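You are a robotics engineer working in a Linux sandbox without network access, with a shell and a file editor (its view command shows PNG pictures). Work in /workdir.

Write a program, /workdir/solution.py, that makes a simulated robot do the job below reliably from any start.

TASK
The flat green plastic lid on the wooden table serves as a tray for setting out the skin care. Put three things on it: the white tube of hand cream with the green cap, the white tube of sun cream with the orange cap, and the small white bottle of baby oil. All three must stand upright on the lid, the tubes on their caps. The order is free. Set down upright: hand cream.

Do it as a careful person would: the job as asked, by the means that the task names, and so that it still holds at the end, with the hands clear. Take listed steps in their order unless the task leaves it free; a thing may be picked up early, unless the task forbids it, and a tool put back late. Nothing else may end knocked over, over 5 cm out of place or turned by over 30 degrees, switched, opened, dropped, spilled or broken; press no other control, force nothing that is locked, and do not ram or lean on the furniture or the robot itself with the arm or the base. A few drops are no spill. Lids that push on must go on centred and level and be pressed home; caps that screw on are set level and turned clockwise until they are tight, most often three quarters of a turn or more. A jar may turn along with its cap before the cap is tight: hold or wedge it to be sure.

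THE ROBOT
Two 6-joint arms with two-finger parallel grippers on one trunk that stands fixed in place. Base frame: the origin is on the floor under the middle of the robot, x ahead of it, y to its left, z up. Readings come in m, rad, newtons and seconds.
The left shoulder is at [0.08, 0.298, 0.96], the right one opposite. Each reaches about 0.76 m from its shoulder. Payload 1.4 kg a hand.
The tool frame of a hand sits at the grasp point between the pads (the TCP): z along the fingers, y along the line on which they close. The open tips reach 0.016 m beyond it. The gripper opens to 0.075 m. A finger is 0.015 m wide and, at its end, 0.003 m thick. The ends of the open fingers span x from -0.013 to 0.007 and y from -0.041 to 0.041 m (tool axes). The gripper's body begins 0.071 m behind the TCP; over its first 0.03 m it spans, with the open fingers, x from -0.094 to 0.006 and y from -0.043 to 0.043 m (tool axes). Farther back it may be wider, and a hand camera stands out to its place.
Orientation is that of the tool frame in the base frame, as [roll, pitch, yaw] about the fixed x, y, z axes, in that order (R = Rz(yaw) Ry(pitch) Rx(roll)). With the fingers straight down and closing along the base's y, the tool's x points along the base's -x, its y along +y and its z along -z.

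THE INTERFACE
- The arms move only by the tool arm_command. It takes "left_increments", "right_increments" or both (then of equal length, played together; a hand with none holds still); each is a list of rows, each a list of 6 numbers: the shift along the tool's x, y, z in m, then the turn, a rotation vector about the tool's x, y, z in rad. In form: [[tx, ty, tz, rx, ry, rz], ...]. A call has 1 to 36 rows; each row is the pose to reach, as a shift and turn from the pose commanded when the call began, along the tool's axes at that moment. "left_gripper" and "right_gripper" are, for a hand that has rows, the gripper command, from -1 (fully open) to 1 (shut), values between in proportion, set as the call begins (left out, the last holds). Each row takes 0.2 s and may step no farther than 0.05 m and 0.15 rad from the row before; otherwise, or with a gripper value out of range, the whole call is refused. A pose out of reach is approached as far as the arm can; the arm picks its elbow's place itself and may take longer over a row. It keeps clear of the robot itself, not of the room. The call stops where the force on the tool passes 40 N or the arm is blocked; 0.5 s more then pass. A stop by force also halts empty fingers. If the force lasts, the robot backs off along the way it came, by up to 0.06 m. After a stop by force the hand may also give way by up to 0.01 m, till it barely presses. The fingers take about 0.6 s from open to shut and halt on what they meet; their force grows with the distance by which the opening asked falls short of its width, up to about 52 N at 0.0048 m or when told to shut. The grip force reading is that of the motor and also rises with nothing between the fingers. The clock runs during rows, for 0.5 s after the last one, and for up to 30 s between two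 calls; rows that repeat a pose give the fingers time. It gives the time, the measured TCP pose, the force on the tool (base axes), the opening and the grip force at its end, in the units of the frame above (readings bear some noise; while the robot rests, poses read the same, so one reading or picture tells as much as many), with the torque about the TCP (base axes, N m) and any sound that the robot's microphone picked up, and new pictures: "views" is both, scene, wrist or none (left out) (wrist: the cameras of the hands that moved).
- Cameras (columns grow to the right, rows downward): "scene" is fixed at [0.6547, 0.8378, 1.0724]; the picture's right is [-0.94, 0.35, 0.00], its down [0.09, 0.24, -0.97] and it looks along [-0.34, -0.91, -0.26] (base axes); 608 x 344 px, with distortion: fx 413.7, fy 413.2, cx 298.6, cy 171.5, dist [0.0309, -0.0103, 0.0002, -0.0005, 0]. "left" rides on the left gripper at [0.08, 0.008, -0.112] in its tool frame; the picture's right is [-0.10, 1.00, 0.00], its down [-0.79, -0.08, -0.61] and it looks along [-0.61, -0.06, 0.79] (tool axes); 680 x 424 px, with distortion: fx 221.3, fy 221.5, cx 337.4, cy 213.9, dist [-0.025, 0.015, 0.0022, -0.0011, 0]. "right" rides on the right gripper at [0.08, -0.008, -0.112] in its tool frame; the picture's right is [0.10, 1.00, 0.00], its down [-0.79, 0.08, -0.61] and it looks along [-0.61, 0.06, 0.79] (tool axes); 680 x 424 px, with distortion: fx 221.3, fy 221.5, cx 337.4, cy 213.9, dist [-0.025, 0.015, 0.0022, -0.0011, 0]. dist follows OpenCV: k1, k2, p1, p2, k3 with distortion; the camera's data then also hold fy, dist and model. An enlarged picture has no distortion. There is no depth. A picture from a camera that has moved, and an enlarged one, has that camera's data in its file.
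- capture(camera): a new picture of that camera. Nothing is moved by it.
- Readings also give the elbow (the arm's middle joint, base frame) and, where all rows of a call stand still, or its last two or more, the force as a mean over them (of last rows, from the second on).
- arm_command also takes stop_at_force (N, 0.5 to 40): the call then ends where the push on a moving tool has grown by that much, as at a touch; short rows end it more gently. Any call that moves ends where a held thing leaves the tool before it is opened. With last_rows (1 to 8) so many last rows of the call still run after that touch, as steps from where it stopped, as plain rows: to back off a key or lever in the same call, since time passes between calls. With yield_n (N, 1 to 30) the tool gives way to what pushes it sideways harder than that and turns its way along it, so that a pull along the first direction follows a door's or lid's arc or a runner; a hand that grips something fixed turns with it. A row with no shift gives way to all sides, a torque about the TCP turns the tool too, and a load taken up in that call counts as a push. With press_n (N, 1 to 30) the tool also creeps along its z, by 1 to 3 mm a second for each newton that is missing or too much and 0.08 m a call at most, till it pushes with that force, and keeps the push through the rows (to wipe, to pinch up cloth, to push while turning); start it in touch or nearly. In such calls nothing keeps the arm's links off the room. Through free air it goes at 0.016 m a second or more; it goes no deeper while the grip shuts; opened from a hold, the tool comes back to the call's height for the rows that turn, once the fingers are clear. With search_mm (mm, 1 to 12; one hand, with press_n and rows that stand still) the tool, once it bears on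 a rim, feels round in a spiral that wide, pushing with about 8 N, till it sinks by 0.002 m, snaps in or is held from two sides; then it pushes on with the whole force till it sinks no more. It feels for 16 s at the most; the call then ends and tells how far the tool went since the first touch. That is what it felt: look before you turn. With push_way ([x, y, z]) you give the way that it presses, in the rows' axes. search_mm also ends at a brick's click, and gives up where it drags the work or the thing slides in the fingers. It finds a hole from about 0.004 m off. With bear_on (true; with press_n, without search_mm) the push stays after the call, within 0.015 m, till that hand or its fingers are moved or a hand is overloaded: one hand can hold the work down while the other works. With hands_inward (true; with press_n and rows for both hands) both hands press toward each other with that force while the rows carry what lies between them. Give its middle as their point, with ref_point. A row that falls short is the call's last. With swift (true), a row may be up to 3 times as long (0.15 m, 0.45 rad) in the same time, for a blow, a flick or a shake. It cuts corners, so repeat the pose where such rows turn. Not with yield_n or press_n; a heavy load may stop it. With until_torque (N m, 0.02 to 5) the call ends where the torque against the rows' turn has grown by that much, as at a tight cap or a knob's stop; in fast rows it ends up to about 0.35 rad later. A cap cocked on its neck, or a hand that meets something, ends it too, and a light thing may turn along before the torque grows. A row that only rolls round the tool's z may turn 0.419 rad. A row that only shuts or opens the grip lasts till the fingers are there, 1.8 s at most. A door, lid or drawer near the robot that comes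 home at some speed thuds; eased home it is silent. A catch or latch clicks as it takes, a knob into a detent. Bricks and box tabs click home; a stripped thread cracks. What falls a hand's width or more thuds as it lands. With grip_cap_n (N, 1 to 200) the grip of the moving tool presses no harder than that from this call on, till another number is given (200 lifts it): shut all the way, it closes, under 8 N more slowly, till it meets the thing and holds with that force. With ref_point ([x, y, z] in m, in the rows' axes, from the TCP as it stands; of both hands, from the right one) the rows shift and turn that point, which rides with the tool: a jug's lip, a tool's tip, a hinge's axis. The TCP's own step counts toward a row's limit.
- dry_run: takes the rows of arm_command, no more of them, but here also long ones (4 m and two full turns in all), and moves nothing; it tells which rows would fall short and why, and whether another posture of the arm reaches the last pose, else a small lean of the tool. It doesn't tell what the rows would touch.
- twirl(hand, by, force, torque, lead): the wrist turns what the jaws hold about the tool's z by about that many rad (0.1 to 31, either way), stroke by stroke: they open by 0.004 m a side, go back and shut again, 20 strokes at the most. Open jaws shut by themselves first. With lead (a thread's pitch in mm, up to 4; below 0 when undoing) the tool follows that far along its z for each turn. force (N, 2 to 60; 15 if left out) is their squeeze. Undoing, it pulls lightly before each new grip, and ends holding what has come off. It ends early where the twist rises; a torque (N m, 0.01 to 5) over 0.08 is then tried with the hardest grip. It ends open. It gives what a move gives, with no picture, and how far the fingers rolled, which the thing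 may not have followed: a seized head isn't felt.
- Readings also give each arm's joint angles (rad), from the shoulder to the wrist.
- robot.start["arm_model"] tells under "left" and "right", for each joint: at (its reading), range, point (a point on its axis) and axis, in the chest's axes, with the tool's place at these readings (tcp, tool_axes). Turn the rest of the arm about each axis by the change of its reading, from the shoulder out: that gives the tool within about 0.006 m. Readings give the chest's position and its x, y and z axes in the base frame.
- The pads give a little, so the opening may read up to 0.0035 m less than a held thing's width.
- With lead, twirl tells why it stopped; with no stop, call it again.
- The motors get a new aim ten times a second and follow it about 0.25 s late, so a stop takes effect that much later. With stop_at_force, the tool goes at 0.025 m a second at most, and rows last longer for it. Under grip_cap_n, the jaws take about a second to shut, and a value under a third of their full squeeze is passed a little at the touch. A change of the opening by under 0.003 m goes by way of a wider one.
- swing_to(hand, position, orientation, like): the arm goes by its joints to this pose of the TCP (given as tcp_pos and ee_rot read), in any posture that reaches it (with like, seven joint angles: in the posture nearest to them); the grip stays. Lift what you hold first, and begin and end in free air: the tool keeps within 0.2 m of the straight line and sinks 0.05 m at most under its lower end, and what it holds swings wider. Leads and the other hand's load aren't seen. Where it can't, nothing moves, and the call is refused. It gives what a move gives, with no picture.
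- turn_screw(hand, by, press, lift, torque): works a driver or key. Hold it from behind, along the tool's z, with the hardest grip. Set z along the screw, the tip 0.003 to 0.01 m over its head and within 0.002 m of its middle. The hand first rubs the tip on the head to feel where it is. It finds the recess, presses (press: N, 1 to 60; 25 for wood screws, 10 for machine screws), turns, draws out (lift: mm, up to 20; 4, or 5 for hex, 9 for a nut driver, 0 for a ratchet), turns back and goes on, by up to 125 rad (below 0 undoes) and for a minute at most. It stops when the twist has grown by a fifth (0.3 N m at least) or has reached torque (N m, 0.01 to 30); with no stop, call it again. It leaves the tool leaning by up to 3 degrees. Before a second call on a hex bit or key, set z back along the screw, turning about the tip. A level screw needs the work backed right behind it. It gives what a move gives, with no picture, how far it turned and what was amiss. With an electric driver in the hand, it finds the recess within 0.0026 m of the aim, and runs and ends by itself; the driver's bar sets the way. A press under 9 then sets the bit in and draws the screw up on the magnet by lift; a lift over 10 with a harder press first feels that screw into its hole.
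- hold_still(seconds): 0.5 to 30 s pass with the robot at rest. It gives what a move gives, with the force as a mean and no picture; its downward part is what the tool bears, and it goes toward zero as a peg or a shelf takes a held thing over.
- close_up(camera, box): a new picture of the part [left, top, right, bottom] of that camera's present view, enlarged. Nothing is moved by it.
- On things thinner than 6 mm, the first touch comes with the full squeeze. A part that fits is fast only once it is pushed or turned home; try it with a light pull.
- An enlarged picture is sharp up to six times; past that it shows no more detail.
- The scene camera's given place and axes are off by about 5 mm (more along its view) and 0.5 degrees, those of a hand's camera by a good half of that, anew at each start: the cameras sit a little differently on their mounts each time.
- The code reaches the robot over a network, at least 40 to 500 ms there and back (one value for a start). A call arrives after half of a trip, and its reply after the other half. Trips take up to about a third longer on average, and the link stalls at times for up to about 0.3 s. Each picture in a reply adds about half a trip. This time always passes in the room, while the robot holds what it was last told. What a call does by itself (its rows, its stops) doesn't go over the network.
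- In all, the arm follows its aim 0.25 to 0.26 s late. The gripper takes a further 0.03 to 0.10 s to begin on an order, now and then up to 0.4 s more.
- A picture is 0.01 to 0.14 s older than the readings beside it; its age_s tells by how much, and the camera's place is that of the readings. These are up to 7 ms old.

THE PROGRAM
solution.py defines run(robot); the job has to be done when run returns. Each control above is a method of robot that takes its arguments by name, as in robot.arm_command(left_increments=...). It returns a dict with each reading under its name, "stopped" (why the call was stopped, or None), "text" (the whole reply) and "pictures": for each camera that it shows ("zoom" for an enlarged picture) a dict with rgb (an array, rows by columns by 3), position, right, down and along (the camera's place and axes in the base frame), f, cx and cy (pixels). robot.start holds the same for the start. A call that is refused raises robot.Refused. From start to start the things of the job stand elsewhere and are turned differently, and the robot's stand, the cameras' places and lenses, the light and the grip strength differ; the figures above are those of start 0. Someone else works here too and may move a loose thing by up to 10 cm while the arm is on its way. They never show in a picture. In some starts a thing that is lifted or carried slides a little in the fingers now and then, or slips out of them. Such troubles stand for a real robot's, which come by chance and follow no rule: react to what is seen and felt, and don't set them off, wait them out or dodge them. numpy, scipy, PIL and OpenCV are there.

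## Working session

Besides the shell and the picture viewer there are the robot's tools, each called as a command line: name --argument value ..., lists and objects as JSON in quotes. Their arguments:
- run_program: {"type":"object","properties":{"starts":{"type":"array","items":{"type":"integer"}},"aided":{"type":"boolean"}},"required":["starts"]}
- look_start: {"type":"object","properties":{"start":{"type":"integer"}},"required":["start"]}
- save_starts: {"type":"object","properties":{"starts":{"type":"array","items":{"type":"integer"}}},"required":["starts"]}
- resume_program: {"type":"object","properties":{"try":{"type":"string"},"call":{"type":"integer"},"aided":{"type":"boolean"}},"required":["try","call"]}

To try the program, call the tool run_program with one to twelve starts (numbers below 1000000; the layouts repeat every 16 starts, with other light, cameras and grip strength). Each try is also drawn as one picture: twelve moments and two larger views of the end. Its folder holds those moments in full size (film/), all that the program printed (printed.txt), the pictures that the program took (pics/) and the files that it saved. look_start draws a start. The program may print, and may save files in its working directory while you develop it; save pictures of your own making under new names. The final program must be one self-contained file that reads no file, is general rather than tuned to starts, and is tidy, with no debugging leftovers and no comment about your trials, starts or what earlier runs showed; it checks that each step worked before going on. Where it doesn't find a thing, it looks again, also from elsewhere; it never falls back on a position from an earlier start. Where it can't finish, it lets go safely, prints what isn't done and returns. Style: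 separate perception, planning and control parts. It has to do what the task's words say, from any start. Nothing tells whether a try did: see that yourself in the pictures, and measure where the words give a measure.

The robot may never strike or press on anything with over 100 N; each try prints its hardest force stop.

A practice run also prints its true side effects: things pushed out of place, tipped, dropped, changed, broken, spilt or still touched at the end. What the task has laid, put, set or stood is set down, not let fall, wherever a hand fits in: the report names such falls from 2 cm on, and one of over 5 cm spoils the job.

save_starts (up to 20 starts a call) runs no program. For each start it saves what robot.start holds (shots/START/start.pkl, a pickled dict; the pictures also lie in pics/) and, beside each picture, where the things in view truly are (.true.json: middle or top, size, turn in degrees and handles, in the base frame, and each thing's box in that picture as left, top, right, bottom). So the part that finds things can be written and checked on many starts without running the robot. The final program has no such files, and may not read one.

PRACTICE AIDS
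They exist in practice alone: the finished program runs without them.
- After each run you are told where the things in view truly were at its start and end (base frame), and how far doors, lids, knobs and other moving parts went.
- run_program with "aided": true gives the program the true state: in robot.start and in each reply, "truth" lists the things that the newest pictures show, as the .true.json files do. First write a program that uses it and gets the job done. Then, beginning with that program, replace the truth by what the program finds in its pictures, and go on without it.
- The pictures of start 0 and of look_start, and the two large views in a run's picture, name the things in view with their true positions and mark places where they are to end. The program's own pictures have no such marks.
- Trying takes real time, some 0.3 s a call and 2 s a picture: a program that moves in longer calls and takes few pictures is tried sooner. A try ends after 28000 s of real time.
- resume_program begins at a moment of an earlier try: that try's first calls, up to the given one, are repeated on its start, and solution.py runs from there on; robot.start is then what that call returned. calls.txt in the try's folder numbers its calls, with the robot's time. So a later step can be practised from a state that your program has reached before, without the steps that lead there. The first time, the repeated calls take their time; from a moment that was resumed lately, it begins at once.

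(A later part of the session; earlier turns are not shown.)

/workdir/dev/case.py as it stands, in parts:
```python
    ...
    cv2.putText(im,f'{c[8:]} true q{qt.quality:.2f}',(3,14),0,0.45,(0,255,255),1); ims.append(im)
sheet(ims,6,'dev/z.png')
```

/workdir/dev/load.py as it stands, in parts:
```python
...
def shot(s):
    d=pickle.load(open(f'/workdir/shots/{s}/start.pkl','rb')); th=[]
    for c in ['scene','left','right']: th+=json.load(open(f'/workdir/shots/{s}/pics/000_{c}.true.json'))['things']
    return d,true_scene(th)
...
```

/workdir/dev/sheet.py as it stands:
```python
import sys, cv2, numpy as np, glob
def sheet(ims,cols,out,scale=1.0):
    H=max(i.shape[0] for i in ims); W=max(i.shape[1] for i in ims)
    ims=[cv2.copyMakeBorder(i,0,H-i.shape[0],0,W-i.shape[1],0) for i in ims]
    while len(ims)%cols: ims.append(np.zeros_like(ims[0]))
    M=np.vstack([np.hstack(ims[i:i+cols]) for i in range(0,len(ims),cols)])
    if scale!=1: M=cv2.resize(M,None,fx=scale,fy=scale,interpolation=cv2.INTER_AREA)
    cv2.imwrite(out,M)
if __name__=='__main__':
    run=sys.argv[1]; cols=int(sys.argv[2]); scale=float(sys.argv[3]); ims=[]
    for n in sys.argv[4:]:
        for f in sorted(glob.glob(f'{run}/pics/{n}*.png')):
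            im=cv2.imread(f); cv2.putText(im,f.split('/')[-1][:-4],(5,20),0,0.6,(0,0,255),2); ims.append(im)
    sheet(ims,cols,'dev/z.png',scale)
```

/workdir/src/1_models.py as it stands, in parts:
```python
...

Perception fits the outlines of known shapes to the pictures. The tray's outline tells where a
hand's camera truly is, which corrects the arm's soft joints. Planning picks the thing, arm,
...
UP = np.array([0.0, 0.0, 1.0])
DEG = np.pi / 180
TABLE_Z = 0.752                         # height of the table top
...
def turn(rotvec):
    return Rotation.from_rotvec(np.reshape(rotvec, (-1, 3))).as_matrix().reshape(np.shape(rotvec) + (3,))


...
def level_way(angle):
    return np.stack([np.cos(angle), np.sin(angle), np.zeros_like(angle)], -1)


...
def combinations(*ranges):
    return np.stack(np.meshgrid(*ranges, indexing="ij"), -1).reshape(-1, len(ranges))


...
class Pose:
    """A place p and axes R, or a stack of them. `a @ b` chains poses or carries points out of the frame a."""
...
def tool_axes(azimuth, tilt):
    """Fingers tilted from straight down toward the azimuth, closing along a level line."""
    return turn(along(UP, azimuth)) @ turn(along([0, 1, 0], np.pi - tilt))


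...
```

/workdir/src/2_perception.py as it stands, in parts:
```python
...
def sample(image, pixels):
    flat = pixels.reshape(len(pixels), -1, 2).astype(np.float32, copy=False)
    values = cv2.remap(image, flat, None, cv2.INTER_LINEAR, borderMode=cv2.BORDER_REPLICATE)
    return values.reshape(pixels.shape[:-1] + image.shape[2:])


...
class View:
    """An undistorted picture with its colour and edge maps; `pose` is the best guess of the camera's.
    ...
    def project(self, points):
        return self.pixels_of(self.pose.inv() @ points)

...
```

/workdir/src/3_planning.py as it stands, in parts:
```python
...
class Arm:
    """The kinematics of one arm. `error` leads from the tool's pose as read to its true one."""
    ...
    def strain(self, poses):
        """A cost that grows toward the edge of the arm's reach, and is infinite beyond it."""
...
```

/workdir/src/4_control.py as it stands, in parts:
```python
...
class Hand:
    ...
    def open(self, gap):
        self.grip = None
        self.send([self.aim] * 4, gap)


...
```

run_program --starts '[8,11,16,17,18,19,20,21,22,23,24,25]' --aided true

```text
start 8: the program ran to its end; ended at 195 s after 99 calls; force stops 0; side effects: none; picture: runs/011_start8/film.png
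truly, at the start (base frame, m): hand cream tube middle [0.504, -0.143, 0.822], turned 2.0 degrees; green box lid middle [0.712, 0.12, 0.759], turned -90.0 degrees; sun cream tube middle [0.436, 0.134, 0.822], turned 90.0 degrees; baby oil bottle middle [0.405, 0.215, 0.818], turned -178.0 degrees; lid middle [0.405, 0.215, 0.879], turned -178.0 degrees
truly, at the end (base frame, m): hand cream tube middle [0.669, 0.017, 0.835], turned 22.0 degrees; green box lid middle [0.712, 0.12, 0.759], turned -90.0 degrees; sun cream tube middle [0.64, 0.118, 0.835], turned 163.0 degrees; baby oil bottle middle [0.667, 0.224, 0.832], turned -158.0 degrees; lid middle [0.667, 0.224, 0.893], turned -158.0 degrees
truly, parts that move: clamp light button slides from 0 (shut) to 3 (open) mm: -0 at the start, -0 to -0 on the way, -0 at the end

start 11: the program ran to its end; ended at 180 s after 103 calls; force stops 0; side effects: none; picture: runs/011_start11/film.png
truly, at the start (base frame, m): hand cream tube middle [0.549, -0.281, 0.822], turned -66.0 degrees; green box lid middle [0.7, 0.051, 0.759], turned -90.0 degrees; sun cream tube middle [0.478, -0.026, 0.822], turned 179.0 degrees; baby oil bottle middle [0.462, 0.056, 0.818], turned 79.0 degrees; lid middle [0.462, 0.056, 0.879], turned 79.0 degrees; clamp light button middle [0.353, 0.523, 0.846], slid to -0.0 (shut 0.0, open 0.003)
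truly, at the end (base frame, m): hand cream tube middle [0.638, -0.051, 0.835], turned 20.0 degrees; green box lid middle [0.7, 0.051, 0.759], turned -90.0 degrees; sun cream tube middle [0.666, 0.046, 0.835], turned 164.0 degrees; baby oil bottle middle [0.679, 0.157, 0.832], turned 112.0 degrees
truly, parts that move: clamp light button slides from 0 (shut) to 3 (open) mm: -0 at the start, -0 to -0 on the way, -0 at the end

start 16: the program ran to its end; ended at 185 s after 100 calls; force stops 0; side effects: none; picture: runs/011_start16/film.png
truly, at the start (base frame, m): hand cream tube middle [0.489, -0.029, 0.822], turned -13.0 degrees; green box lid middle [0.6, 0.228, 0.759], turned -90.0 degrees; sun cream tube middle [0.358, 0.105, 0.822], turned 57.0 degrees; baby oil bottle middle [0.346, 0.356, 0.818], turned -167.0 degrees; lid middle [0.346, 0.356, 0.879], turned -167.0 degrees; clamp light button middle [0.253, 0.573, 0.846], slid to -0.0 (shut 0.0, open 0.003)
truly, at the end (base frame, m): hand cream tube middle [0.599, 0.122, 0.835], turned -16.0 degrees; green box lid middle [0.6, 0.228, 0.759], turned -90.0 degrees; sun cream tube middle [0.586, 0.228, 0.835], turned -3.0 degrees; baby oil bottle middle [0.603, 0.334, 0.832], turned 162.0 degrees; clamp light button middle [0.253, 0.573, 0.846], slid to -0.0 (shut 0.0, open 0.003); lid middle [0.603, 0.334, 0.893], turned 162.0 degrees
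truly, parts that move: clamp light button slides from 0 (shut) to 3 (open) mm: -0 at the start, -0 to -0 on the way, -0 at the end

start 17: the program ran to its end; ended at 363 s after 171 calls; force stops 0; side effects: nail remover tipped; picture: runs/011_start17/film.png
truly, at the start (base frame, m): hand cream tube middle [0.539, -0.168, 0.822], turned 155.0 degrees; green box lid middle [0.65, 0.133, 0.759], turned -90.0 degrees; sun cream tube middle [0.459, 0.127, 0.822], turned 167.0 degrees; baby oil bottle middle [0.388, 0.264, 0.818], turned -134.0 degrees; lid middle [0.388, 0.264, 0.879], turned -134.0 degrees; clamp light button middle [0.303, 0.523, 0.846], slid to -0.0 (shut 0.0, open 0.003)
truly, at the end (base frame, m): hand cream tube middle [0.579, 0.031, 0.835], turned -147.0 degrees; green box lid middle [0.65, 0.133, 0.759], turned -90.0 degrees; sun cream tube middle [0.66, 0.13, 0.835], turned 164.0 degrees; baby oil bottle middle [0.555, 0.224, 0.789], turned -102.0 degrees; lid middle [0.614, 0.211, 0.79], turned -102.0 degrees
truly, parts that move: clamp light button slides from 0 (shut) to 3 (open) mm: -0 at the start, -0 to -0 on the way, -0 at the end
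Trying again: the baby oil isn't seen where it should be.
Not done: the baby oil doesn't stand on the tray.

start 18: the program ran to its end; ended at 194 s after 117 calls; force stops 0; side effects: none; picture: runs/011_start18/film.png
truly, at the start (base frame, m): hand cream tube middle [0.639, -0.046, 0.822], turned 99.0 degrees; green box lid middle [0.7, 0.205, 0.759], turned -90.0 degrees; sun cream tube middle [0.459, 0.159, 0.822], turned -69.0 degrees; baby oil bottle middle [0.472, 0.291, 0.818], turned 129.0 degrees; lid middle [0.472, 0.291, 0.879], turned 129.0 degrees; clamp light button middle [0.353, 0.523, 0.846], slid to -0.0 (shut 0.0, open 0.003)
truly, at the end (base frame, m): hand cream tube middle [0.677, 0.097, 0.835], turned 180.0 degrees; green box lid middle [0.7, 0.205, 0.759], turned -90.0 degrees; sun cream tube middle [0.665, 0.2, 0.835], turned -15.0 degrees; baby oil bottle middle [0.682, 0.309, 0.832], turned 135.0 degrees; clamp light button middle [0.353, 0.523, 0.846], slid to -0.0 (shut 0.0, open 0.003); lid middle [0.682, 0.309, 0.893], turned 135.0 degrees
truly, parts that move: clamp light button slides from 0 (shut) to 3 (open) mm: -0 at the start, -0 to -0 on the way, -0 at the end
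Trying again: what the left hand holds has slid in its fingers.

start 19: the program ran to its end; ended at 157 s after 99 calls; force stops 0; side effects: none; picture: runs/011_start19/film.png
truly, at the start (base frame, m): hand cream tube middle [0.424, -0.137, 0.822], turned -15.0 degrees; green box lid middle [0.65, 0.113, 0.759], turned -90.0 degrees; sun cream tube middle [0.427, 0.083, 0.822], turned 50.0 degrees; baby oil bottle middle [0.454, 0.3, 0.818], turned 116.0 degrees; lid middle [0.454, 0.3, 0.879], turned 116.0 degrees; clamp light button middle [0.303, 0.523, 0.846], slid to -0.0 (shut 0.0, open 0.003)
truly, at the end (base frame, m): hand cream tube middle [0.61, 0.006, 0.835], turned -21.0 degrees; green box lid middle [0.65, 0.113, 0.759], turned -90.0 degrees; sun cream tube middle [0.641, 0.107, 0.835], turned -12.0 degrees; baby oil bottle middle [0.652, 0.217, 0.832], turned 107.0 degrees; lid middle [0.652, 0.217, 0.893], turned 107.0 degrees
truly, parts that move: clamp light button slides from 0 (shut) to 3 (open) mm: -0 at the start, -0 to -0 on the way, -0 at the end

start 20: the program ran to its end; ended at 160 s after 95 calls; force stops 0; side effects: none; picture: runs/011_start20/film.png
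truly, at the start (base frame, m): hand cream tube middle [0.455, -0.144, 0.822], turned -153.0 degrees; green box lid middle [0.604, 0.07, 0.759], turned -90.0 degrees; sun cream tube middle [0.393, -0.046, 0.822], turned 75.0 degrees; baby oil bottle middle [0.392, 0.04, 0.818], turned -130.0 degrees; lid middle [0.392, 0.04, 0.879], turned -130.0 degrees
truly, at the end (base frame, m): hand cream tube middle [0.585, -0.031, 0.835], turned -152.0 degrees; green box lid middle [0.604, 0.07, 0.759], turned -90.0 degrees; sun cream tube middle [0.572, 0.07, 0.835], turned 168.0 degrees; baby oil bottle middle [0.608, 0.176, 0.832], turned -90.0 degrees; lid middle [0.608, 0.176, 0.893], turned -90.0 degrees
truly, parts that move: clamp light button slides from 0 (shut) to 3 (open) mm: -0 at the start, -0 to -0 on the way, -0 at the end

start 21: the program ran to its end; ended at 207 s after 112 calls; force stops 0; side effects: none; picture: runs/011_start21/film.png
truly, at the start (base frame, m): hand cream tube middle [0.39, -0.255, 0.822], turned -24.0 degrees; green box lid middle [0.65, -0.071, 0.759], turned -90.0 degrees; sun cream tube middle [0.432, -0.164, 0.822], turned 15.0 degrees; baby oil bottle middle [0.414, 0.021, 0.818], turned -71.0 degrees; lid middle [0.414, 0.021, 0.879], turned -71.0 degrees
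truly, at the end (base frame, m): hand cream tube middle [0.615, -0.174, 0.835], turned 5.0 degrees; green box lid middle [0.65, -0.071, 0.759], turned -90.0 degrees; sun cream tube middle [0.618, -0.067, 0.835], turned -3.0 degrees; baby oil bottle middle [0.607, 0.035, 0.832], turned -58.0 degrees
truly, parts that move: clamp light button slides from 0 (shut) to 3 (open) mm: -0 at the start, -0 to -0 on the way, -0 at the end
Trying again: what the right hand holds has slid in its fingers.

start 22: the program ran to its end; ended at 189 s after 123 calls; force stops 0; side effects: none; picture: runs/011_start22/film.png
truly, at the start (base frame, m): hand cream tube middle [0.386, -0.015, 0.822], turned 66.0 degrees; green box lid middle [0.6, 0.232, 0.759], turned -90.0 degrees; sun cream tube middle [0.422, 0.136, 0.822], turned 76.0 degrees; baby oil bottle middle [0.406, 0.411, 0.818], turned -108.0 degrees; lid middle [0.406, 0.411, 0.879], turned -108.0 degrees; clamp light button middle [0.253, 0.623, 0.846], slid to -0.0 (shut 0.0, open 0.003)
truly, at the end (base frame, m): hand cream tube middle [0.607, 0.121, 0.835], turned -18.0 degrees; green box lid middle [0.6, 0.232, 0.759], turned -90.0 degrees; sun cream tube middle [0.6, 0.235, 0.835], turned 172.0 degrees; baby oil bottle middle [0.6, 0.334, 0.832], turned -153.0 degrees; clamp light button middle [0.253, 0.623, 0.846], slid to -0.0 (shut 0.0, open 0.003); lid middle [0.6, 0.334, 0.893], turned -153.0 degrees
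truly, parts that move: clamp light button slides from 0 (shut) to 3 (open) mm: -0 at the start, -0 to -0 on the way, -0 at the end
Trying again: the left hand fell short: stopped in row 3 (left hand): the held thing left the tool; the commanded pose is now the measured one.
Trying again: the hand cream or its neighbours aren't as they were.
Trying again: the hand cream or its neighbours aren't as they were.

start 23: the program ran to its end; ended at 191 s after 94 calls; force stops 0; side effects: none; picture: runs/011_start23/film.png
truly, at the start (base frame, m): hand cream tube middle [0.476, -0.141, 0.822], turned 150.0 degrees; green box lid middle [0.65, 0.027, 0.759], turned -90.0 degrees; sun cream tube middle [0.43, 0.017, 0.822], turned -147.0 degrees; baby oil bottle middle [0.473, 0.105, 0.818], turned 14.0 degrees; lid middle [0.473, 0.105, 0.879], turned 14.0 degrees
truly, at the end (base frame, m): hand cream tube middle [0.634, -0.079, 0.835], turned -163.0 degrees; green box lid middle [0.65, 0.027, 0.759], turned -90.0 degrees; sun cream tube middle [0.616, 0.026, 0.835], turned 160.0 degrees; baby oil bottle middle [0.656, 0.132, 0.832], turned 47.0 degrees
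truly, parts that move: clamp light button slides from 0 (shut) to 3 (open) mm: -0 at the start, -0 to -0 on the way, -0 at the end

start 24: the program ran to its end; ended at 191 s after 103 calls; force stops 0; side effects: none; picture: runs/011_start24/film.png
truly, at the start (base frame, m): hand cream tube middle [0.504, -0.143, 0.822], turned 2.0 degrees; green box lid middle [0.712, 0.12, 0.759], turned -90.0 degrees; sun cream tube middle [0.436, 0.134, 0.822], turned 90.0 degrees; baby oil bottle middle [0.405, 0.215, 0.818], turned -178.0 degrees; lid middle [0.405, 0.215, 0.879], turned -178.0 degrees
truly, at the end (base frame, m): hand cream tube middle [0.646, 0.018, 0.835], turned 29.0 degrees; green box lid middle [0.712, 0.12, 0.759], turned -90.0 degrees; sun cream tube middle [0.647, 0.117, 0.835], turned 160.0 degrees; baby oil bottle middle [0.668, 0.224, 0.832], turned -163.0 degrees; lid middle [0.668, 0.224, 0.893], turned -163.0 degrees

start 25: the program ran to its end; ended at 176 s after 106 calls; force stops 0; side effects: none; picture: runs/011_start25/film.png
truly, at the start (base frame, m): hand cream tube middle [0.413, -0.227, 0.822], turned 27.0 degrees; green box lid middle [0.65, -0.023, 0.759], turned -90.0 degrees; sun cream tube middle [0.394, -0.064, 0.822], turned -116.0 degrees; baby oil bottle middle [0.406, 0.051, 0.818], turned -3.0 degrees; lid middle [0.406, 0.051, 0.879], turned -3.0 degrees
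truly, at the end (base frame, m): hand cream tube middle [0.653, -0.13, 0.835], turned 13.0 degrees; green box lid middle [0.65, -0.023, 0.759], turned -90.0 degrees; sun cream tube middle [0.607, -0.024, 0.835], turned -159.0 degrees; baby oil bottle middle [0.632, 0.082, 0.832], turned 14.0 degrees
truly, parts that move: clamp light button slides from 0 (shut) to 3 (open) mm: -0 at the start, -0 to -0 on the way, -0 at the end
```

```bash
cd /workdir; sed -n 1,60p runs/011_start17/log.txt | cut -c1-220
```

```text
  0    0.0 finger offsets [[np.float64(-0.0007500000000000002)], [np.float64(-0.004249999999999997)]]
  0    0.0 look scene tray=1 d[-0 -0 0 0 0 -0] | hand 0.00/0.0/1.09 e[0 -5]45 | sun  0.00/0.0/1.22 e[0 1]-2 | baby 0.00/0.0/1.01 e[0 1]
  0    0.0 == survey
  1    6.3   go r [300 -405 1040] az0 t20 miss[1.1 0.4 2.2 -0.2 -0.6 -0.1] bias[-1 -0 -1] gap74.8
  2    8.5   go l [290 195 1090] az-8 t25 miss[-0.7 1.6 1.2 -0.1 -0.3 0.3] bias[0 -1 -1] gap74.8
  3    8.5 look left tray=1 d[-6 -2 2 0 0 -0] | hand 1.06/1.0 e[2 -1]-0 | sun  1.08/1.0 e[2 1]-7 | baby 0.81/1.0 e[1 1]
  4   12.6   go l [300 405 1040] az0 t20 miss[0.3 -0.8 -1.5 -0.3 0.1 -0.4] bias[0 -0 0] gap74.8
  5   15.3   go r [290 -195 1090] az35 t25 miss[0.5 -0.7 -1.0 -0.0 0.5 -0.2] bias[-1 0 -1] gap74.8
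  6   15.3 look right tray=1 d[-8 -10 8 -3 -1 1] | hand 0.91/1.0 e[1 0]-0 | sun  0.75/0.6 e[2 1]-7 | baby 0.68/1.0/0.68 e[0 1]
  6   15.3 == reach_for baby oil left out(0.05, 0.05) gap0.075
  7   20.0   go r [300 -405 1040] az0 t20 miss[1.7 0.6 -0.3 -0.0 0.2 0.4] bias[-2 -0 -0] gap74.8
  9   22.7   go l [318 283 950] az-19 t35 miss[0.6 -0.2 2.2 0.1 -0.2 0.5] bias[-0 -0 -1] gap74.8
 10   22.7 look left tray=1 d[1 -1 1 -1 0 -0] | hand 1.10/1.0 e[1 -1]-0 | sun  1.03/0.7 e[2 1]8 | baby 1.00/1.0 e[1 1]
 11   25.9   go l [333 279 882] az-19 t35 miss[-2.2 0.3 -2.4 0.1 0.5 0.1] bias[1 -0 0] gap74.8
 12   25.9 look left tray=1 d[-0 0 2 -0 0 -0] | hand 1.05/0.8 e[1 -2]-0 | sun  0.00/0.4/0.93 ? e[2 1]8 | baby 1.02/1.0 e[2 1]
 13   30.8   go l [381 262 832] az-19 t35 miss[1.2 0.2 -0.8 0.4 0.2 -0.1] bias[0 -1 1] gap74.8
 14   30.8 look left tray=1 d[-1 0 2 0 0 -0] | hand 1.09/0.8 e[1 -3]-0 | baby 0.87/0.8 e[1 1]
 14   30.8 == take
 15   36.3   shut -> 0.0473
 17   39.5   go l [382 262 870] az-19 t34 miss[-5.0 0.3 -4.4 0.0 1.5 0.0] bias[3 -1 3] gap47.3
 18   40.9   go l [382 262 870] az-19 t34 miss[-1.9 0.4 -1.3 -0.0 0.6 0.0] bias[4 -1 4] gap47.3
 18   40.9 == carry
 19   40.9 look left tray=1 d[-1 0 -1 -0 0 0] | hand 1.17/1.0 e[1 -3]-0 | sun  0.99/0.6 e[1 1]-2 || held q0.81 z34 lean0.3 hold[-4 1 82] t34 TRUE z34 tilt1
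 23   50.5    !! arm_command stopped in row 3 (left hand): the held thing left the tool; the commanded pose is now the measured one []
 23   50.5 SETBACK the left hand fell short: stopped in row 3 (left hand): the held thing left the tool; the commanded pose is now the measured one
 23   50.5 == put_aside
 23   50.5 == carry
 24   50.5    held quality 0.3587609503261867
 24   50.5 SETBACK the baby oil isn't seen in the hand
 24   50.5 == carry
 25   50.5    held quality 0.1879877735555119
 25   50.5 SETBACK the baby oil isn't seen in the hand
 25   50.5 == carry
 26   50.5    held quality 0.18570858793291634
 26   50.5 SETBACK the baby oil isn't seen in the hand
 27   55.9 SETBACK what the left hand holds has slid in its fingers
 27   55.9 == let_go
 29   61.1   go l [471 260 914] az-13 t36 miss[-0.5 -0.6 -1.7 -0.1 0.4 0.0] bias[0 0 1] gap75.1
 30   61.1 look left tray=1 d[0 -2 -1 -0 -0 0] | hand 1.20/1.0 e[2 -1]-0 | sun  1.24/1.0 e[1 1]3 | baby 0.17/1.0/0.51 ? - || held q0.19 z43 lean2.3 hold[-4 1 82] t34 TRUE z-31 tilt89
 30   61.1 SETBACK the baby oil isn't seen where it should be
 31   64.6   go l [456 263 950] az-13 t35 miss[0.4 0.1 -0.1 0.1 -0.0 -0.3] bias[0 0 1] gap75.1
 31   64.6 == survey
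 32   67.1   go l [290 195 1090] az-8 t25 miss[0.0 1.5 2.6 -0.2 -0.4 0.1] bias[0 -0 -0] gap75.1
 33   67.1 look left tray=1 d[1 3 -2 0 -0 0] | hand 1.15/1.0 e[3 -0]-0 | sun  1.06/1.0 e[2 2]3 | baby 0.00/0.0/0.58 ? -
 34   71.1   go l [300 405 1040] az0 t20 miss[1.2 -1.1 -1.3 -0.1 0.2 -0.0] bias[-1 0 0] gap75.1
 35   73.6   go r [290 -195 1090] az35 t25 miss[-0.5 1.6 -2.1 -0.3 0.5 -0.3] bias[-1 -1 1] gap74.8
 36   73.6 look right tray=1 d[-0 -1 2 -0 -0 0] | hand 0.98/1.0 e[1 0]-0 | sun  0.93/0.7 e[2 2]3
 37   73.6 look scene tray=1 d[0 -0 -0 0 -0 -0] | hand 1.13/1.0 e[-0 -2]-0 | sun  1.23/1.0 e[0 1]3
 38   80.0   go r [300 -405 1040] az0 t20 miss[-2.0 0.9 1.1 0.0 0.1 0.3] bias[-0 -1 0] gap74.8
 39   82.5   go l [370 195 1050] az-10 t25 miss[1.7 -0.9 1.6 0.1 -0.2 -0.1] bias[-1 1 -1] gap75.1
 40   82.5 look left tray=1 d[-1 2 -1 -0 -0 -0] | hand 1.21/1.0 e[1 0]-0 | sun  1.09/1.0 e[2 2]3 | baby 0.00/0.0/0.51 ? -
 41   87.0   go l [300 405 1040] az0 t20 miss[-0.4 -1.1 -1.1 -0.0 -0.0 0.1] bias[-1 1 -0] gap75.1
 42   89.6   go r [370 -195 1050] az35 t25 miss[-0.7 1.2 -2.0 0.4 0.1 -0.3] bias[0 -2 1] gap74.8
 43   89.6 look right tray=1 d[0 1 1 0 1 -0] | hand 0.97/1.0 e[1 -0]-0 | sun  1.03/1.0 e[2 3]3
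 44   89.6 look scene tray=1 d[0 -0 -0 0 -0 -0] | hand 1.14/1.0 e[-0 -1]-0 | sun  1.24/1.0 e[0 1]3
 45   95.9   go r [300 -405 1040] az0 t20 miss[1.4 1.4 0.8 -0.3 -0.0 0.2] bias[-1 -3 1] gap74.8
 46   97.8   go l [270 335 1070] az9 t25 miss[-2.9 0.2 -1.4 0.4 0.3 0.2] bias[0 1 1] gap75.1
 47   97.8 look left tray=1 d[2 1 -0 -1 -0 -0] | hand 1.19/1.0 e[1 0]-0 | sun  1.17/1.0 e[2 2]3 | baby 0.00/0.0/0.61 ? -
 48  101.3   go l [300 405 1040] az0 t20 miss[2.3 0.7 0.2 -0.1 0.0 -0.2] bias[-1 1 1] gap75.1
 49  104.7   go r [270 -55 1070] az35 t25 miss[1.4 2.3 0.9 0.4 -0.4 -0.3] bias[-1 -4 0] gap74.8
```

View /workdir/runs/011_start17/film.png

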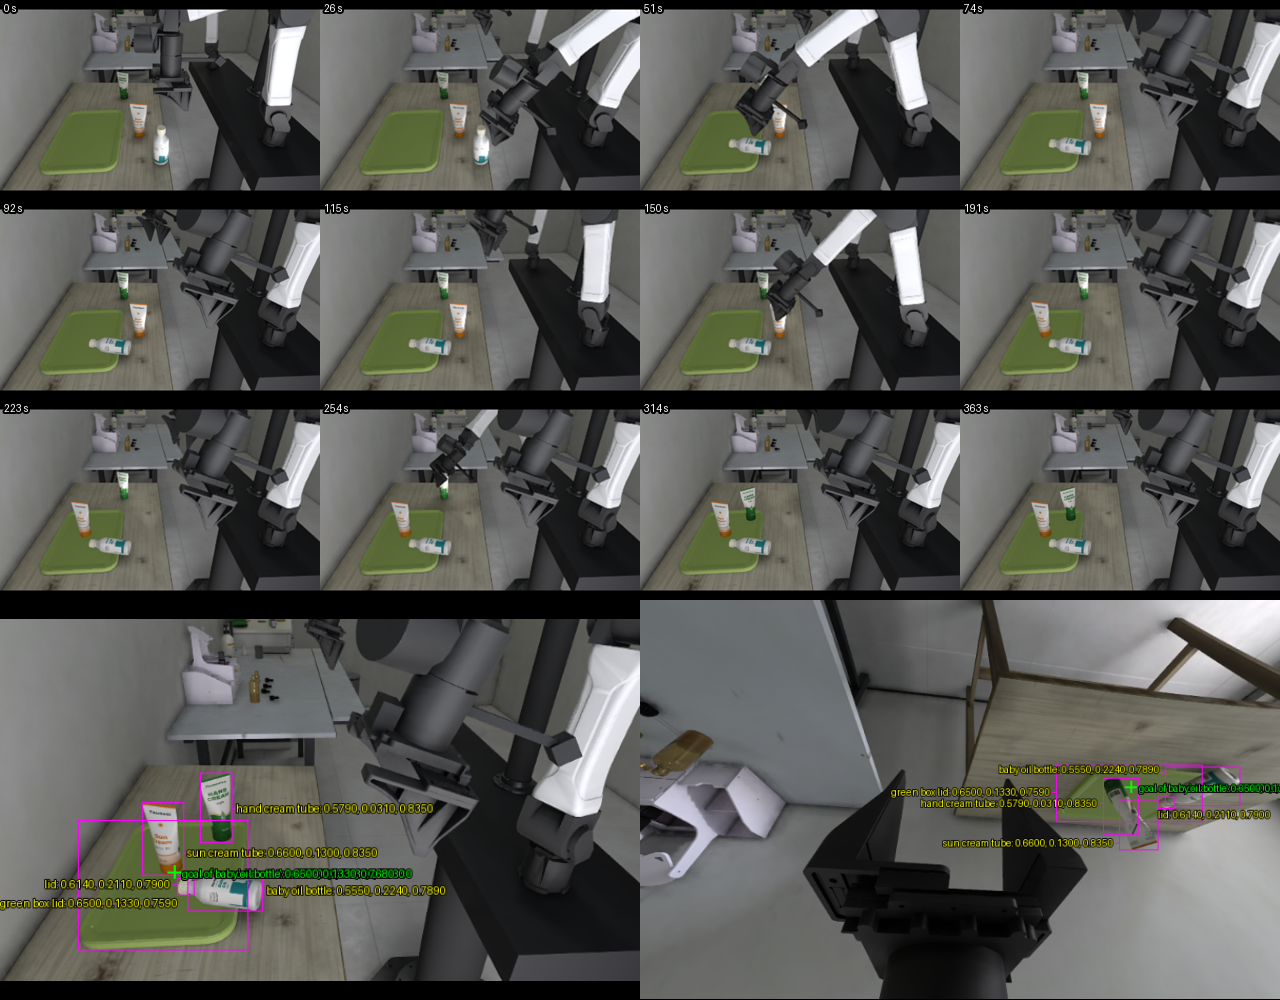

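```bash
cd /workdir; ls runs/011_start17/pics | head -30; sed -n 18,32p runs/011_start17/calls.txt | cut -c1-200; python3 - <<'EOF'
import pickle
d=pickle.load(open(f'/workdir/runs/011_start17/looks.pkl','rb'))
for i in range(18,30):
    r=d['log'][i]
    print(i,r.get('t'),r.get('left_tcp_pos'),r.get('left_finger_gap'),r.get('left_gripper_force'),[(t['centre'],t['tilt']) for t in r.get('truth') or [] if 'baby' in t['name']], [l for l in r['text'].split('\n') if 'sound' in l.lower() or 'thud' in l])
EOF
for s in 18 21 22; do echo "--- $s"; grep -B6 -A22 -m1 "SETBACK" runs/011_start$s/log.txt | cut -c1-220; done
```

```text
000_left.json
000_left.png
000_right.json
000_right.png
000_scene.json
000_scene.png
004_left.json
004_left.png
008_right.json
008_right.png
013_left.json
013_left.png
016_left.json
016_left.png
018_left.json
018_left.png
025_left.json
025_left.png
032_left.json
032_left.png
033_left.json
033_left.png
034_left.json
034_left.png
039_left.json
039_left.png
044_left.json
044_left.png
048_right.json
048_right.png
18 40.9 s arm_command
19 41.3 s capture
20 45.2 s arm_command
21 46.8 s arm_command
22 48.3 s arm_command
23 50.5 s arm_command
24 50.9 s capture
25 52.0 s capture
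26 53.3 s capture
27 55.9 s arm_command
28 58.2 s arm_command
29 61.1 s arm_command
30 61.6 s capture
31 64.6 s arm_command
32 67.1 s arm_command
18 40.9 [0.3868, 0.264, 0.8641] 0.0473 21.8 [([0.386, 0.265, 0.854], 1)] []
19 None None None None [([0.386, 0.265, 0.854], 1)] []
20 45.2 [0.416, 0.2599, 0.869] 0.0459 21.6 [([0.413, 0.262, 0.859], 1)] []
21 46.8 [0.4448, 0.2582, 0.869] 0.0459 22.0 [([0.442, 0.26, 0.859], 1)] []
22 48.3 [0.4804, 0.2543, 0.8674] 0.0459 20.9 [([0.478, 0.256, 0.857], 1)] []
23 50.5 [0.5243, 0.2514, 0.8749] 0.022 0.0 [([0.555, 0.225, 0.789], 89)] []
24 None None None None [([0.555, 0.224, 0.789], 89)] []
25 None None None None [([0.555, 0.224, 0.789], 89)] []
26 None None None None [([0.555, 0.224, 0.789], 89)] []
27 55.9 [0.5277, 0.2509, 0.8602] 0.0 25.1 [([0.555, 0.224, 0.789], 89)] []
28 58.2 [0.5278, 0.2504, 0.8599] 0.0751 0.1 [([0.555, 0.224, 0.789], 89)] []
29 61.1 [0.4784, 0.2612, 0.9084] 0.0751 0.1 [([0.555, 0.224, 0.789], 89)] []
--- 18
 69  115.6   go l [635 -48 845] az-50 t55 miss[-0.9 1.5 -7.9 0.3 0.7 0.2] bias[0 -2 2] gap67.6
 70  116.7   go l [635 -48 845] az-50 t55 miss[-1.0 0.3 -5.3 0.2 0.3 0.2] bias[1 -2 5] gap67.6
 71  117.8   go l [635 -48 845] az-50 t55 miss[0.8 -0.6 0.3 0.0 0.0 0.2] bias[0 -2 5] gap67.6
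 72  117.8 look left tray=1 d[-1 0 1 0 -0 0] | hand 0.89/1.0 e[-2 0]-4
 72  117.8 == take
 73  122.6   shut -> 0.0216
 75  125.8 SETBACK what the left hand holds has slid in its fingers
 75  125.8 == put_aside
 75  125.8 == carry
 76  125.8 look left tray=1 d[-0 -1 -0 -0 0 -0] || held q0.72 z7 lean0.6 hold[17 -3 125] t55 TRUE z1 tilt2
 76  125.8 == set_down
 77  127.6   go l [631 -48 885] az-50 t55 miss[-0.7 0.3 -1.2 0.2 0.0 -0.0] bias[1 -2 5] gap11.6
 78  127.6 look left tray=1 d[0 0 -0 -0 0 0] || held q0.72 z6 lean0.1 hold[16 -3 125] t55 TRUE z1 tilt2
 79  130.8   go l [630 -47 871] az-50 t55 miss[3.1 -1.2 9.6 -0.8 -1.4 -0.1] bias[1 -2 5] gap11.6
 79  130.8 == let_go
 81  135.7   go l [591 1 896] az-50 t56 miss[-0.3 -1.2 1.3 -0.3 0.1 -0.5] bias[1 -1 5] gap67.7
 82  135.7 look left tray=1 d[-1 -2 0 -0 -0 -0] | hand 0.79/1.0 e[-2 1]-1
 83  138.2   go l [578 16 950] az-50 t41 miss[1.7 0.6 7.7 -0.3 -0.8 0.1] bias[-0 -1 1] gap67.7
 83  138.2 == reach_for hand cream left out(0.065, 0.015) gap0.068
 85  140.2   go l [573 -12 950] az-36 t40 miss[0.1 -0.8 -0.9 0.1 -0.0 0.1] bias[-0 -1 1] gap67.7
 86  140.2 look left tray=1 d[1 2 -2 0 -0 0] | hand 0.87/1.0 e[-1 0]-1
 87  143.1   go l [590 -24 860] az-36 t55 miss[-2.2 -1.6 -0.6 -0.2 0.0 -0.3] bias[1 -0 2] gap67.7
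 88  143.1 look left tray=1 d[-1 -0 1 0 0 0] | hand 0.73/1.0 e[-3 -0]-1
 89  146.5   go l [641 -62 845] az-36 t55 miss[3.0 1.1 5.0 -0.1 -0.4 0.0] bias[-1 -1 -1] gap67.7
 90  147.7   go l [641 -62 845] az-36 t55 miss[0.9 0.8 -2.0 0.1 -0.1 -0.0] bias[-1 -1 0] gap67.7
 91  147.7 look left tray=1 d[-0 1 1 0 0 -0] | hand 0.75/0.9 e[-3 -0]-1
 91  147.7 == take
 92  152.5   shut -> 0.0249
 94  155.4   go l [640 -61 881] az-36 t55 miss[-3.4 2.0 -12.7 1.0 1.6 0.2] bias[1 -2 6] gap24.9
--- 21
 37   69.8   go r [374 -162 895] az5 t40 miss[-0.2 -0.2 0.2 -0.1 -0.1 0.1] bias[1 1 3] gap67.8
 38   69.8 look right tray=1 d[1 1 0 -0 0 0] | hand 0.91/0.9 e[3 2]-0 | sun  1.02/1.0 e[-1 1]-0 | baby 0.85/1.0 e[-2 -3]
 39   74.0   go r [424 -158 845] az15 t40 miss[0.7 0.5 2.1 0.0 -0.4 0.2] bias[1 0 2] gap67.8
 40   74.0 look right tray=1 d[0 0 2 0 0 0] | hand 0.75/0.6 e[3 2]5 | sun  0.95/0.9 e[-0 0]-0 | baby 0.95/1.0 e[-1 -4]
 40   74.0 == take
 41   80.0   shut -> 0.0211
 43   83.7 SETBACK what the right hand holds has slid in its fingers
 43   83.7 == put_aside
 43   83.7 == carry
 44   83.7 look right tray=1 d[0 -0 -1 0 -0 0] | hand 0.88/1.0 e[3 2]-0 | baby 0.85/1.0 e[-1 -4] || held q0.97 z7 lean0.2 hold[-3 -1 130] t40 TRUE z-0 tilt0
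 44   83.7 == set_down
 45   86.4   go r [430 -156 890] az16 t40 miss[-1.1 0.0 0.7 -0.1 0.5 0.1] bias[1 0 2] gap8.6
 46   86.4 look right tray=1 d[-0 -0 -0 0 0 -0] | hand 0.88/0.9 e[3 2]-0 | baby 0.82/1.0 e[-1 -4] || held q0.97 z9 lean0.6 hold[-2 -1 130] t41 TRUE z1 tilt1
 47   90.1   go r [427 -157 876] az16 t41 miss[8.8 3.8 12.4 1.2 -2.8 0.1] bias[1 0 2] gap8.6
 47   90.1 == let_go
 49   94.9   go r [388 -166 938] az16 t44 miss[-1.0 -1.1 -2.2 -0.5 0.3 -0.5] bias[2 1 3] gap68.2
 50   94.9 look right tray=1 d[-0 -1 -2 -0 -0 -0] | hand 0.81/1.0 e[3 2]-5 | sun  0.97/1.0 e[1 -0]4 | baby 0.85/1.0 e[-1 -4]
 51   97.8   go r [374 -171 950] az16 t35 miss[1.3 1.3 1.6 0.1 -0.0 0.1] bias[1 0 2] gap68.2
 51   97.8 == reach_for sun cream right out(0.05, 0.05) gap0.068
 53  100.2   go r [384 -190 950] az34 t35 miss[2.0 -0.2 0.9 -0.1 -0.3 0.2] bias[-0 0 2] gap68.2
 54  100.2 look right tray=1 d[-0 2 2 0 -0 0] | hand 0.94/0.8 e[3 1]-0 | sun  1.08/1.0 e[1 -1]-1 | baby 0.77/1.0 e[-1 -2]
 55  103.6   go r [394 -179 895] az29 t40 miss[-0.8 -0.4 -0.6 0.2 -0.2 -0.2] bias[0 0 2] gap68.2
 56  103.6 look right tray=1 d[-0 -0 1 -0 0 -0] | hand 0.95/0.5 e[3 1]-0 | sun  0.93/1.0 e[0 -1]-1 | baby 0.87/1.0 e[-2 -4]
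 57  107.9   go r [437 -154 845] az29 t40 miss[0.9 0.3 1.6 0.1 -0.2 -0.1] bias[-0 0 1] gap68.2
 58  107.9 look right tray=1 d[2 -1 -2 0 -0 0] | hand 0.00/0.4 ? e[3 1]-0 | sun  0.92/0.9 e[1 -1]-1 | baby 0.82/1.0 e[-1 -5]
 58  107.9 == take
 59  114.1   shut -> 0.0228
 61  117.1   go r [443 -153 883] az29 t40 miss[-3.1 -1.2 -3.7 -0.1 0.5 0.0] bias[1 1 3] gap22.8
 61  117.1 == carry
--- 22
 12   19.8 look left tray=1 d[1 -0 1 0 0 -0] | baby 0.90/1.0 e[1 -1]
 13   23.4   go l [402 419 832] az19 t35 miss[1.0 -0.1 -0.1 -0.1 0.4 -0.0] bias[1 0 1] gap75.1
 14   23.4 look left tray=1 d[-0 -1 1 -0 0 -0] | baby 0.96/0.8 e[0 -0]
 14   23.4 == take
 15   27.1   shut -> 0.0475
 17   30.1    !! arm_command stopped in row 3 (left hand): the held thing left the tool; the commanded pose is now the measured one []
 17   30.1 SETBACK the left hand fell short: stopped in row 3 (left hand): the held thing left the tool; the commanded pose is now the measured one
 17   30.1 == put_aside
 17   30.1 == carry
 18   30.1 look left tray=1 d[0 0 -0 0 -0 0] || held q0.72 z-6 lean5.1 hold[4 0 127] t40 TRUE z-1 tilt0
 18   30.1 == set_down
 19   32.5   go l [398 417 887] az18 t40 miss[-5.9 -2.9 -6.1 -0.6 1.7 -0.0] bias[3 2 3] gap25.4
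 20   33.7   go l [398 417 887] az18 t40 miss[-2.9 -1.2 -2.1 -0.5 0.8 -0.1] bias[5 2 4] gap25.4
 21   34.6   go l [398 417 887] az18 t40 miss[-1.0 0.8 -0.8 0.1 0.3 0.2] bias[5 2 4] gap25.4
 22   34.6 look left tray=1 d[0 0 0 -0 0 -0] || held q1.01 z13 lean5.8 hold[16 5 120] t34 TRUE z12 tilt5
 23   36.8   go l [411 422 880] az18 t34 miss[-1.0 -0.3 -1.7 -0.1 0.2 0.0] bias[6 2 5] gap25.4
 24   36.8 look left tray=1 d[-0 -0 -1 0 0 -0] || held q1.04 z5 lean0.2 hold[17 5 120] t33 TRUE z4 tilt1
 25   38.9   go l [408 422 866] az18 t33 miss[5.3 1.3 5.8 0.4 -1.4 0.0] bias[6 2 5] gap25.4
 25   38.9 == let_go
 27   43.2   go l [366 407 922] az18 t35 miss[4.2 1.1 4.6 0.2 -1.5 0.3] bias[3 1 3] gap75.1
 28   43.2 look left tray=1 d[0 1 1 0 -0 -0] | baby 0.95/1.0 e[0 -1]
 29   45.2   go l [352 403 950] az18 t35 miss[3.8 1.3 4.8 0.4 -1.0 0.1] bias[1 1 1] gap75.1
 29   45.2 == reach_for baby oil left out(0.05, 0.05) gap0.075
 31   47.4   go l [349 372 950] az43 t35 miss[2.4 0.4 0.0 0.1 -0.1 -0.4] bias[0 0 1] gap75.1
 32   47.4 look left tray=1 d[5 -0 -0 -2 -1 0] | baby 0.87/1.0 e[-0 -2]
 33   49.7   go l [359 381 882] az43 t35 miss[-1.3 0.2 -1.9 0.0 0.1 0.0] bias[1 0 2] gap75.1
 34   49.7 look left tray=1 d[0 0 1 -0 0 -0] | baby 0.88/1.0 e[-2 -2]
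 35   52.9   go l [393 415 832] az43 t35 miss[1.1 -0.8 0.7 0.2 0.3 0.1] bias[0 1 1] gap75.1
 36   52.9 look left tray=1 d[-1 1 1 0 0 0] | baby 0.82/0.8 e[-2 -2]
```

```bash
cd /workdir; grep -H "TRUTH" runs/01[01]*/log.txt runs/009*/log.txt | cut -c1-170 | head -40; grep -B8 -A3 "neighbours" runs/011_start22/log.txt | grep -v "  go " | cut -c1-200; grep -h "held q" runs/011_start8/log.txt runs/011_start11/log.txt | sed 's/.*|| held//' | paste - - - | cut -c1-200
```

```text
runs/010_start15/log.txt: 41   75.6    TRUTH moved hand cream tube [0.46, -0.052, 0.822] -> [0.465, -0.053, 0.822] 81.0 0
runs/010_start8/log.txt: 84  180.7    TRUTH moved green box lid [0.712, 0.12, 0.759] -> [0.722, 0.134, 0.759] -87.0 0
runs/010_start8/log.txt: 84  180.7    TRUTH moved sun cream tube [0.645, 0.115, 0.835] -> [0.655, 0.125, 0.835] -179.0 0
runs/010_start8/log.txt: 84  180.7    TRUTH moved baby oil bottle [0.645, 0.224, 0.832] -> [0.65, 0.234, 0.832] 179.0 0
runs/009_start4/log.txt: 60  101.1    TRUTH moved sun cream tube [0.393, -0.046, 0.822] -> [0.397, -0.047, 0.822] 75.0 0
 78  117.0 == let_go
 81  121.3 look left tray=1 d[2 -0 0 -0 -0 -0] | sun  1.04/1.0 e[-2 -0]-2 | baby 0.93/1.0 e[-4 -0]
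 82  123.8 == reach_for hand cream left out(0.05, 0.05) gap0.068
 85  128.7 look left tray=0 d[-1 1 7 -1 -2 -0] | hand 0.96/1.0 e[-8 -27]19
 85  128.7 SETBACK the hand cream or its neighbours aren't as they were
 85  128.7 == reach_for hand cream left out(0.05, 0.05) gap0.068
 88  131.3 look left tray=0 d[-1 -1 -3 1 -2 -0] | hand 1.17/1.0 e[13 -4]-6
 88  131.3 SETBACK the hand cream or its neighbours aren't as they were
 88  131.3 == reach_for hand cream left out(0.05, 0.05) gap0.068
 91  138.2 look left tray=1 d[7 -6 -8 -8 -3 0] | hand 1.21/1.0 e[3 -2]-1 | sun  0.76/0.5 e[-2 -0]-2
 q0.86 z34 lean1.0 hold[-5 3 83] t40 TRUE z34 tilt1	 q0.86 z31 lean1.0 hold[-5 3 84] t40 TRUE z33 tilt1	 q0.80 z19 lean0.6 hold[-6 4 84] t40 TRUE z21 tilt0
 q0.80 z43 lean0.5 hold[3 -0 88] t40 TRUE z42 tilt1	 q0.92 z25 lean1.7 hold[6 -0 97] t40 TRUE z26 tilt2	 q0.92 z15 lean0.3 hold[6 -0 97] t40 TRUE z15 tilt0
 q0.98 z40 lean0.4 hold[-1 0 88] t55 TRUE z36 tilt0	 q0.97 z37 lean0.6 hold[-7 -0 84] t55 TRUE z30 tilt1	 q0.95 z20 lean0.1 hold[-7 -0 84] t55 TRUE z14 tilt1
 q0.80 z30 lean1.2 hold[-4 4 82] t40 TRUE z30 tilt2	 q0.84 z34 lean0.3 hold[-5 4 83] t40 TRUE z36 tilt1	 q0.82 z24 lean0.3 hold[-5 5 83] t41 TRUE z26 tilt1
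 q0.96 z39 lean1.2 hold[-0 0 88] t44 TRUE z33 tilt1	 q1.01 z34 lean2.7 hold[-0 0 87] t44 TRUE z30 tilt4	 q1.00 z19 lean0.6 hold[0 -0 87] t44 TRUE z14 tilt2
 q0.82 z40 lean0.3 hold[2 0 92] t40 TRUE z30 tilt1	 q0.83 z37 lean2.0 hold[4 1 92] t40 TRUE z27 tilt1	 q0.84 z22 lean0.6 hold[4 0 93] t40 TRUE z14 tilt1
```

```bash
cd /workdir; cat > dev/lie0.py <<'EOF'
exec(open('/workdir/dev/load.py').read())
d,S=shot(1); arms=[Arm(d,h) for h in ('left','right')]
print(np.round(arms[0].limits,2))
H=np.arange(0,360,15)*DEG
def feas(x,y,z,tilts,betas,skews,flips,up=False):
    c=combinations(H,np.array(tilts)*DEG,np.array(betas)*DEG,np.array(skews)*DEG,flips); h,t,b,s,f=c.T
    R=turn(level_way(h+s)*b[:,None])@tool_axes(h+s+f*np.pi,t); p=np.tile([x,y,z],(len(c),1)); ok=np.zeros(len(c),bool)
    for a in arms:
        g=np.isfinite(a.strain(Pose(p,R)))&np.isfinite(a.strain(Pose(p+0.09*UP,R)))
        if up:
            for k,zz in ((0.5,0.08),(1,0.09)): g&=np.isfinite(a.strain(Pose(p+zz*UP,tool_axes(h+s,t+k*np.pi/2))))
        ok|=g
    return ok.reshape(len(H),-1).any(1)
for y in (-0.15,0.0,0.12,0.25,0.35):
    for x in (0.32,0.38,0.44,0.5,0.56,0.62,0.68):
        z=TABLE_Z+0.03
        D=feas(x,y,z,[-35,-25],[0],[0],[0],True); D2=feas(x,y,z,[-35,-25],[-15,0,15],[0],[0],True)
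        A=feas(x,y,z,range(-30,51,10),[0],[0],[0,1]); B=feas(x,y,z,range(-30,51,10),[-15,0,15],[0],[0,1]); C=feas(x,y,z,range(-30,51,10),[-15,0,15],[-25,0,25],[0,1])
        print(f'{x:.2f} {y:5.2f} ',''.join('D' if D[i] else 'd' if D2[i] else 'A' if A[i] else 'b' if B[i] else 's' if C[i] else '.' for i in range(len(H))))
    print()
EOF
timeout 200 python3 dev/lie0.py
```

```text
[[-2.6  3. ]
 [-1.5  2.1]
 [ 0.   3. ]
 [-1.5  1.5]
 [ 0.   3.1]
 [-2.1  2.1]]
0.32 -0.15  AAADDDDDAAAAAAAAAAAAADAA
0.38 -0.15  dAAAdDDDAAAAAAAAAAAADDDD
0.44 -0.15  AAAAAdDDAAAAAAAAAAAADDdA
0.50 -0.15  AAAAAAdDAAAAAAAAAAAAddAA
0.56 -0.15  AAAAAAAbAAAAAAAAAAAbAAAA
0.62 -0.15  AAAAAAbsbAAAAAAAAAbsbAAA
0.68 -0.15  AAAAbss.sbbAAAAAbss.sbbA

0.32  0.00  AAAAAAddDDAAAAADDddAAAAA
0.38  0.00  AdDDAAAdDAAAAAAADdAAADDd
0.44  0.00  AAddAAAddAAAAAAAddAAAddA
0.50  0.00  AAAAAAAAAAAAAAAAAAAAAAAA
0.56  0.00  AAAAAAAAAAAAAAAAAAAAAAAA
0.62  0.00  AAAAAbsbAAAAAAAAAbsbAAAA
0.68  0.00  ........................

0.32  0.12  AAADAAAAAdAAAAAADDDDDDAA
0.38  0.12  ddDDAAAAAAAAAAAAADDddAAA
0.44  0.12  AAdDDAAAAAAAAAAAADddAAAA
0.50  0.12  AAAddAAAAAAAAAAAAddAAAAA
0.56  0.12  AAAAAbAAAAAAAAAAAbAAAAAA
0.62  0.12  AAAbssbAAAAAAAAbssbAAAAA
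0.68  0.12  AAbss.ssbAAAAAbss.ssbAAA

0.32  0.25  AAADDAAAAAAAAAAAAADDDDAA
0.38  0.25  ADDDDDAAAAAAAAAAAADDDDDA
0.44  0.25  AAddDDAAAAAAAAAAAADDddAA
0.50  0.25  AAAAdDAAAAAAAAAAAADddAAA
0.56  0.25  AAAAAdAAAAAAAAAAAAAAAAAA
0.62  0.25  AAAAAbbbAAAAAAAAAbbbAAAA
0.68  0.25  AAAbbsssbAAAAAAbbsssbAAA

0.32  0.35  AAADDDDAAAAAAAAAAAAADDAA
0.38  0.35  AADDDDDAAAAAAAAAAAADDDDD
0.44  0.35  AAAddDDAAAAAAAAAAAADDddA
0.50  0.35  AAAAddDAAAAAAAAAAAADdAAA
0.56  0.35  AAAAAAAAAAAAAAAAAAAdAAAA
0.62  0.35  AAAAAbbbAAAAAAAAAbbbAAAA
0.68  0.35  AAAAbsssbbAAAAAAbsssbbAA
```

```bash
cd /workdir; cat > dev/tab0.py <<'EOF'
exec(open('/workdir/dev/load.py').read())
ims=[]
for s in range(16):
    d,S=shot(s); v=View(d['pictures']['scene'])
    X,Y=np.meshgrid(np.arange(0.95,0.15,-0.004),np.arange(0.8,-0.8,-0.004),indexing='ij')
    uv=v.project(np.dstack([X,Y,np.full(X.shape,TABLE_Z)]).reshape(-1,3)).reshape(X.shape+(2,))
    im=np.clip(sample(v.rgb,uv),0,255).astype(np.uint8)[:,:,::-1].copy()
    px=lambda p:(int((0.8-p[1])/0.004),int((0.95-p[0])/0.004))
    for x in (0.3,0.4): cv2.line(im,px((x,0.8)),px((x,-0.8)),(0,255,255),1)
    for y in (-0.4,0,0.4): cv2.line(im,px((0.15,y)),px((0.2,y)),(0,255,255),1)
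    cv2.line(im,px((S.tray.p[0]-0.25,0.8)),px((S.tray.p[0]-0.25,-0.8)),(0,0,255),1)
    cv2.putText(im,f'{s}',(5,20),0,0.7,(0,255,255),2); ims.append(im)
sheet(ims,4,'dev/z.png')
EOF
timeout 100 python3 dev/tab0.py
```

```text
(no output)
```

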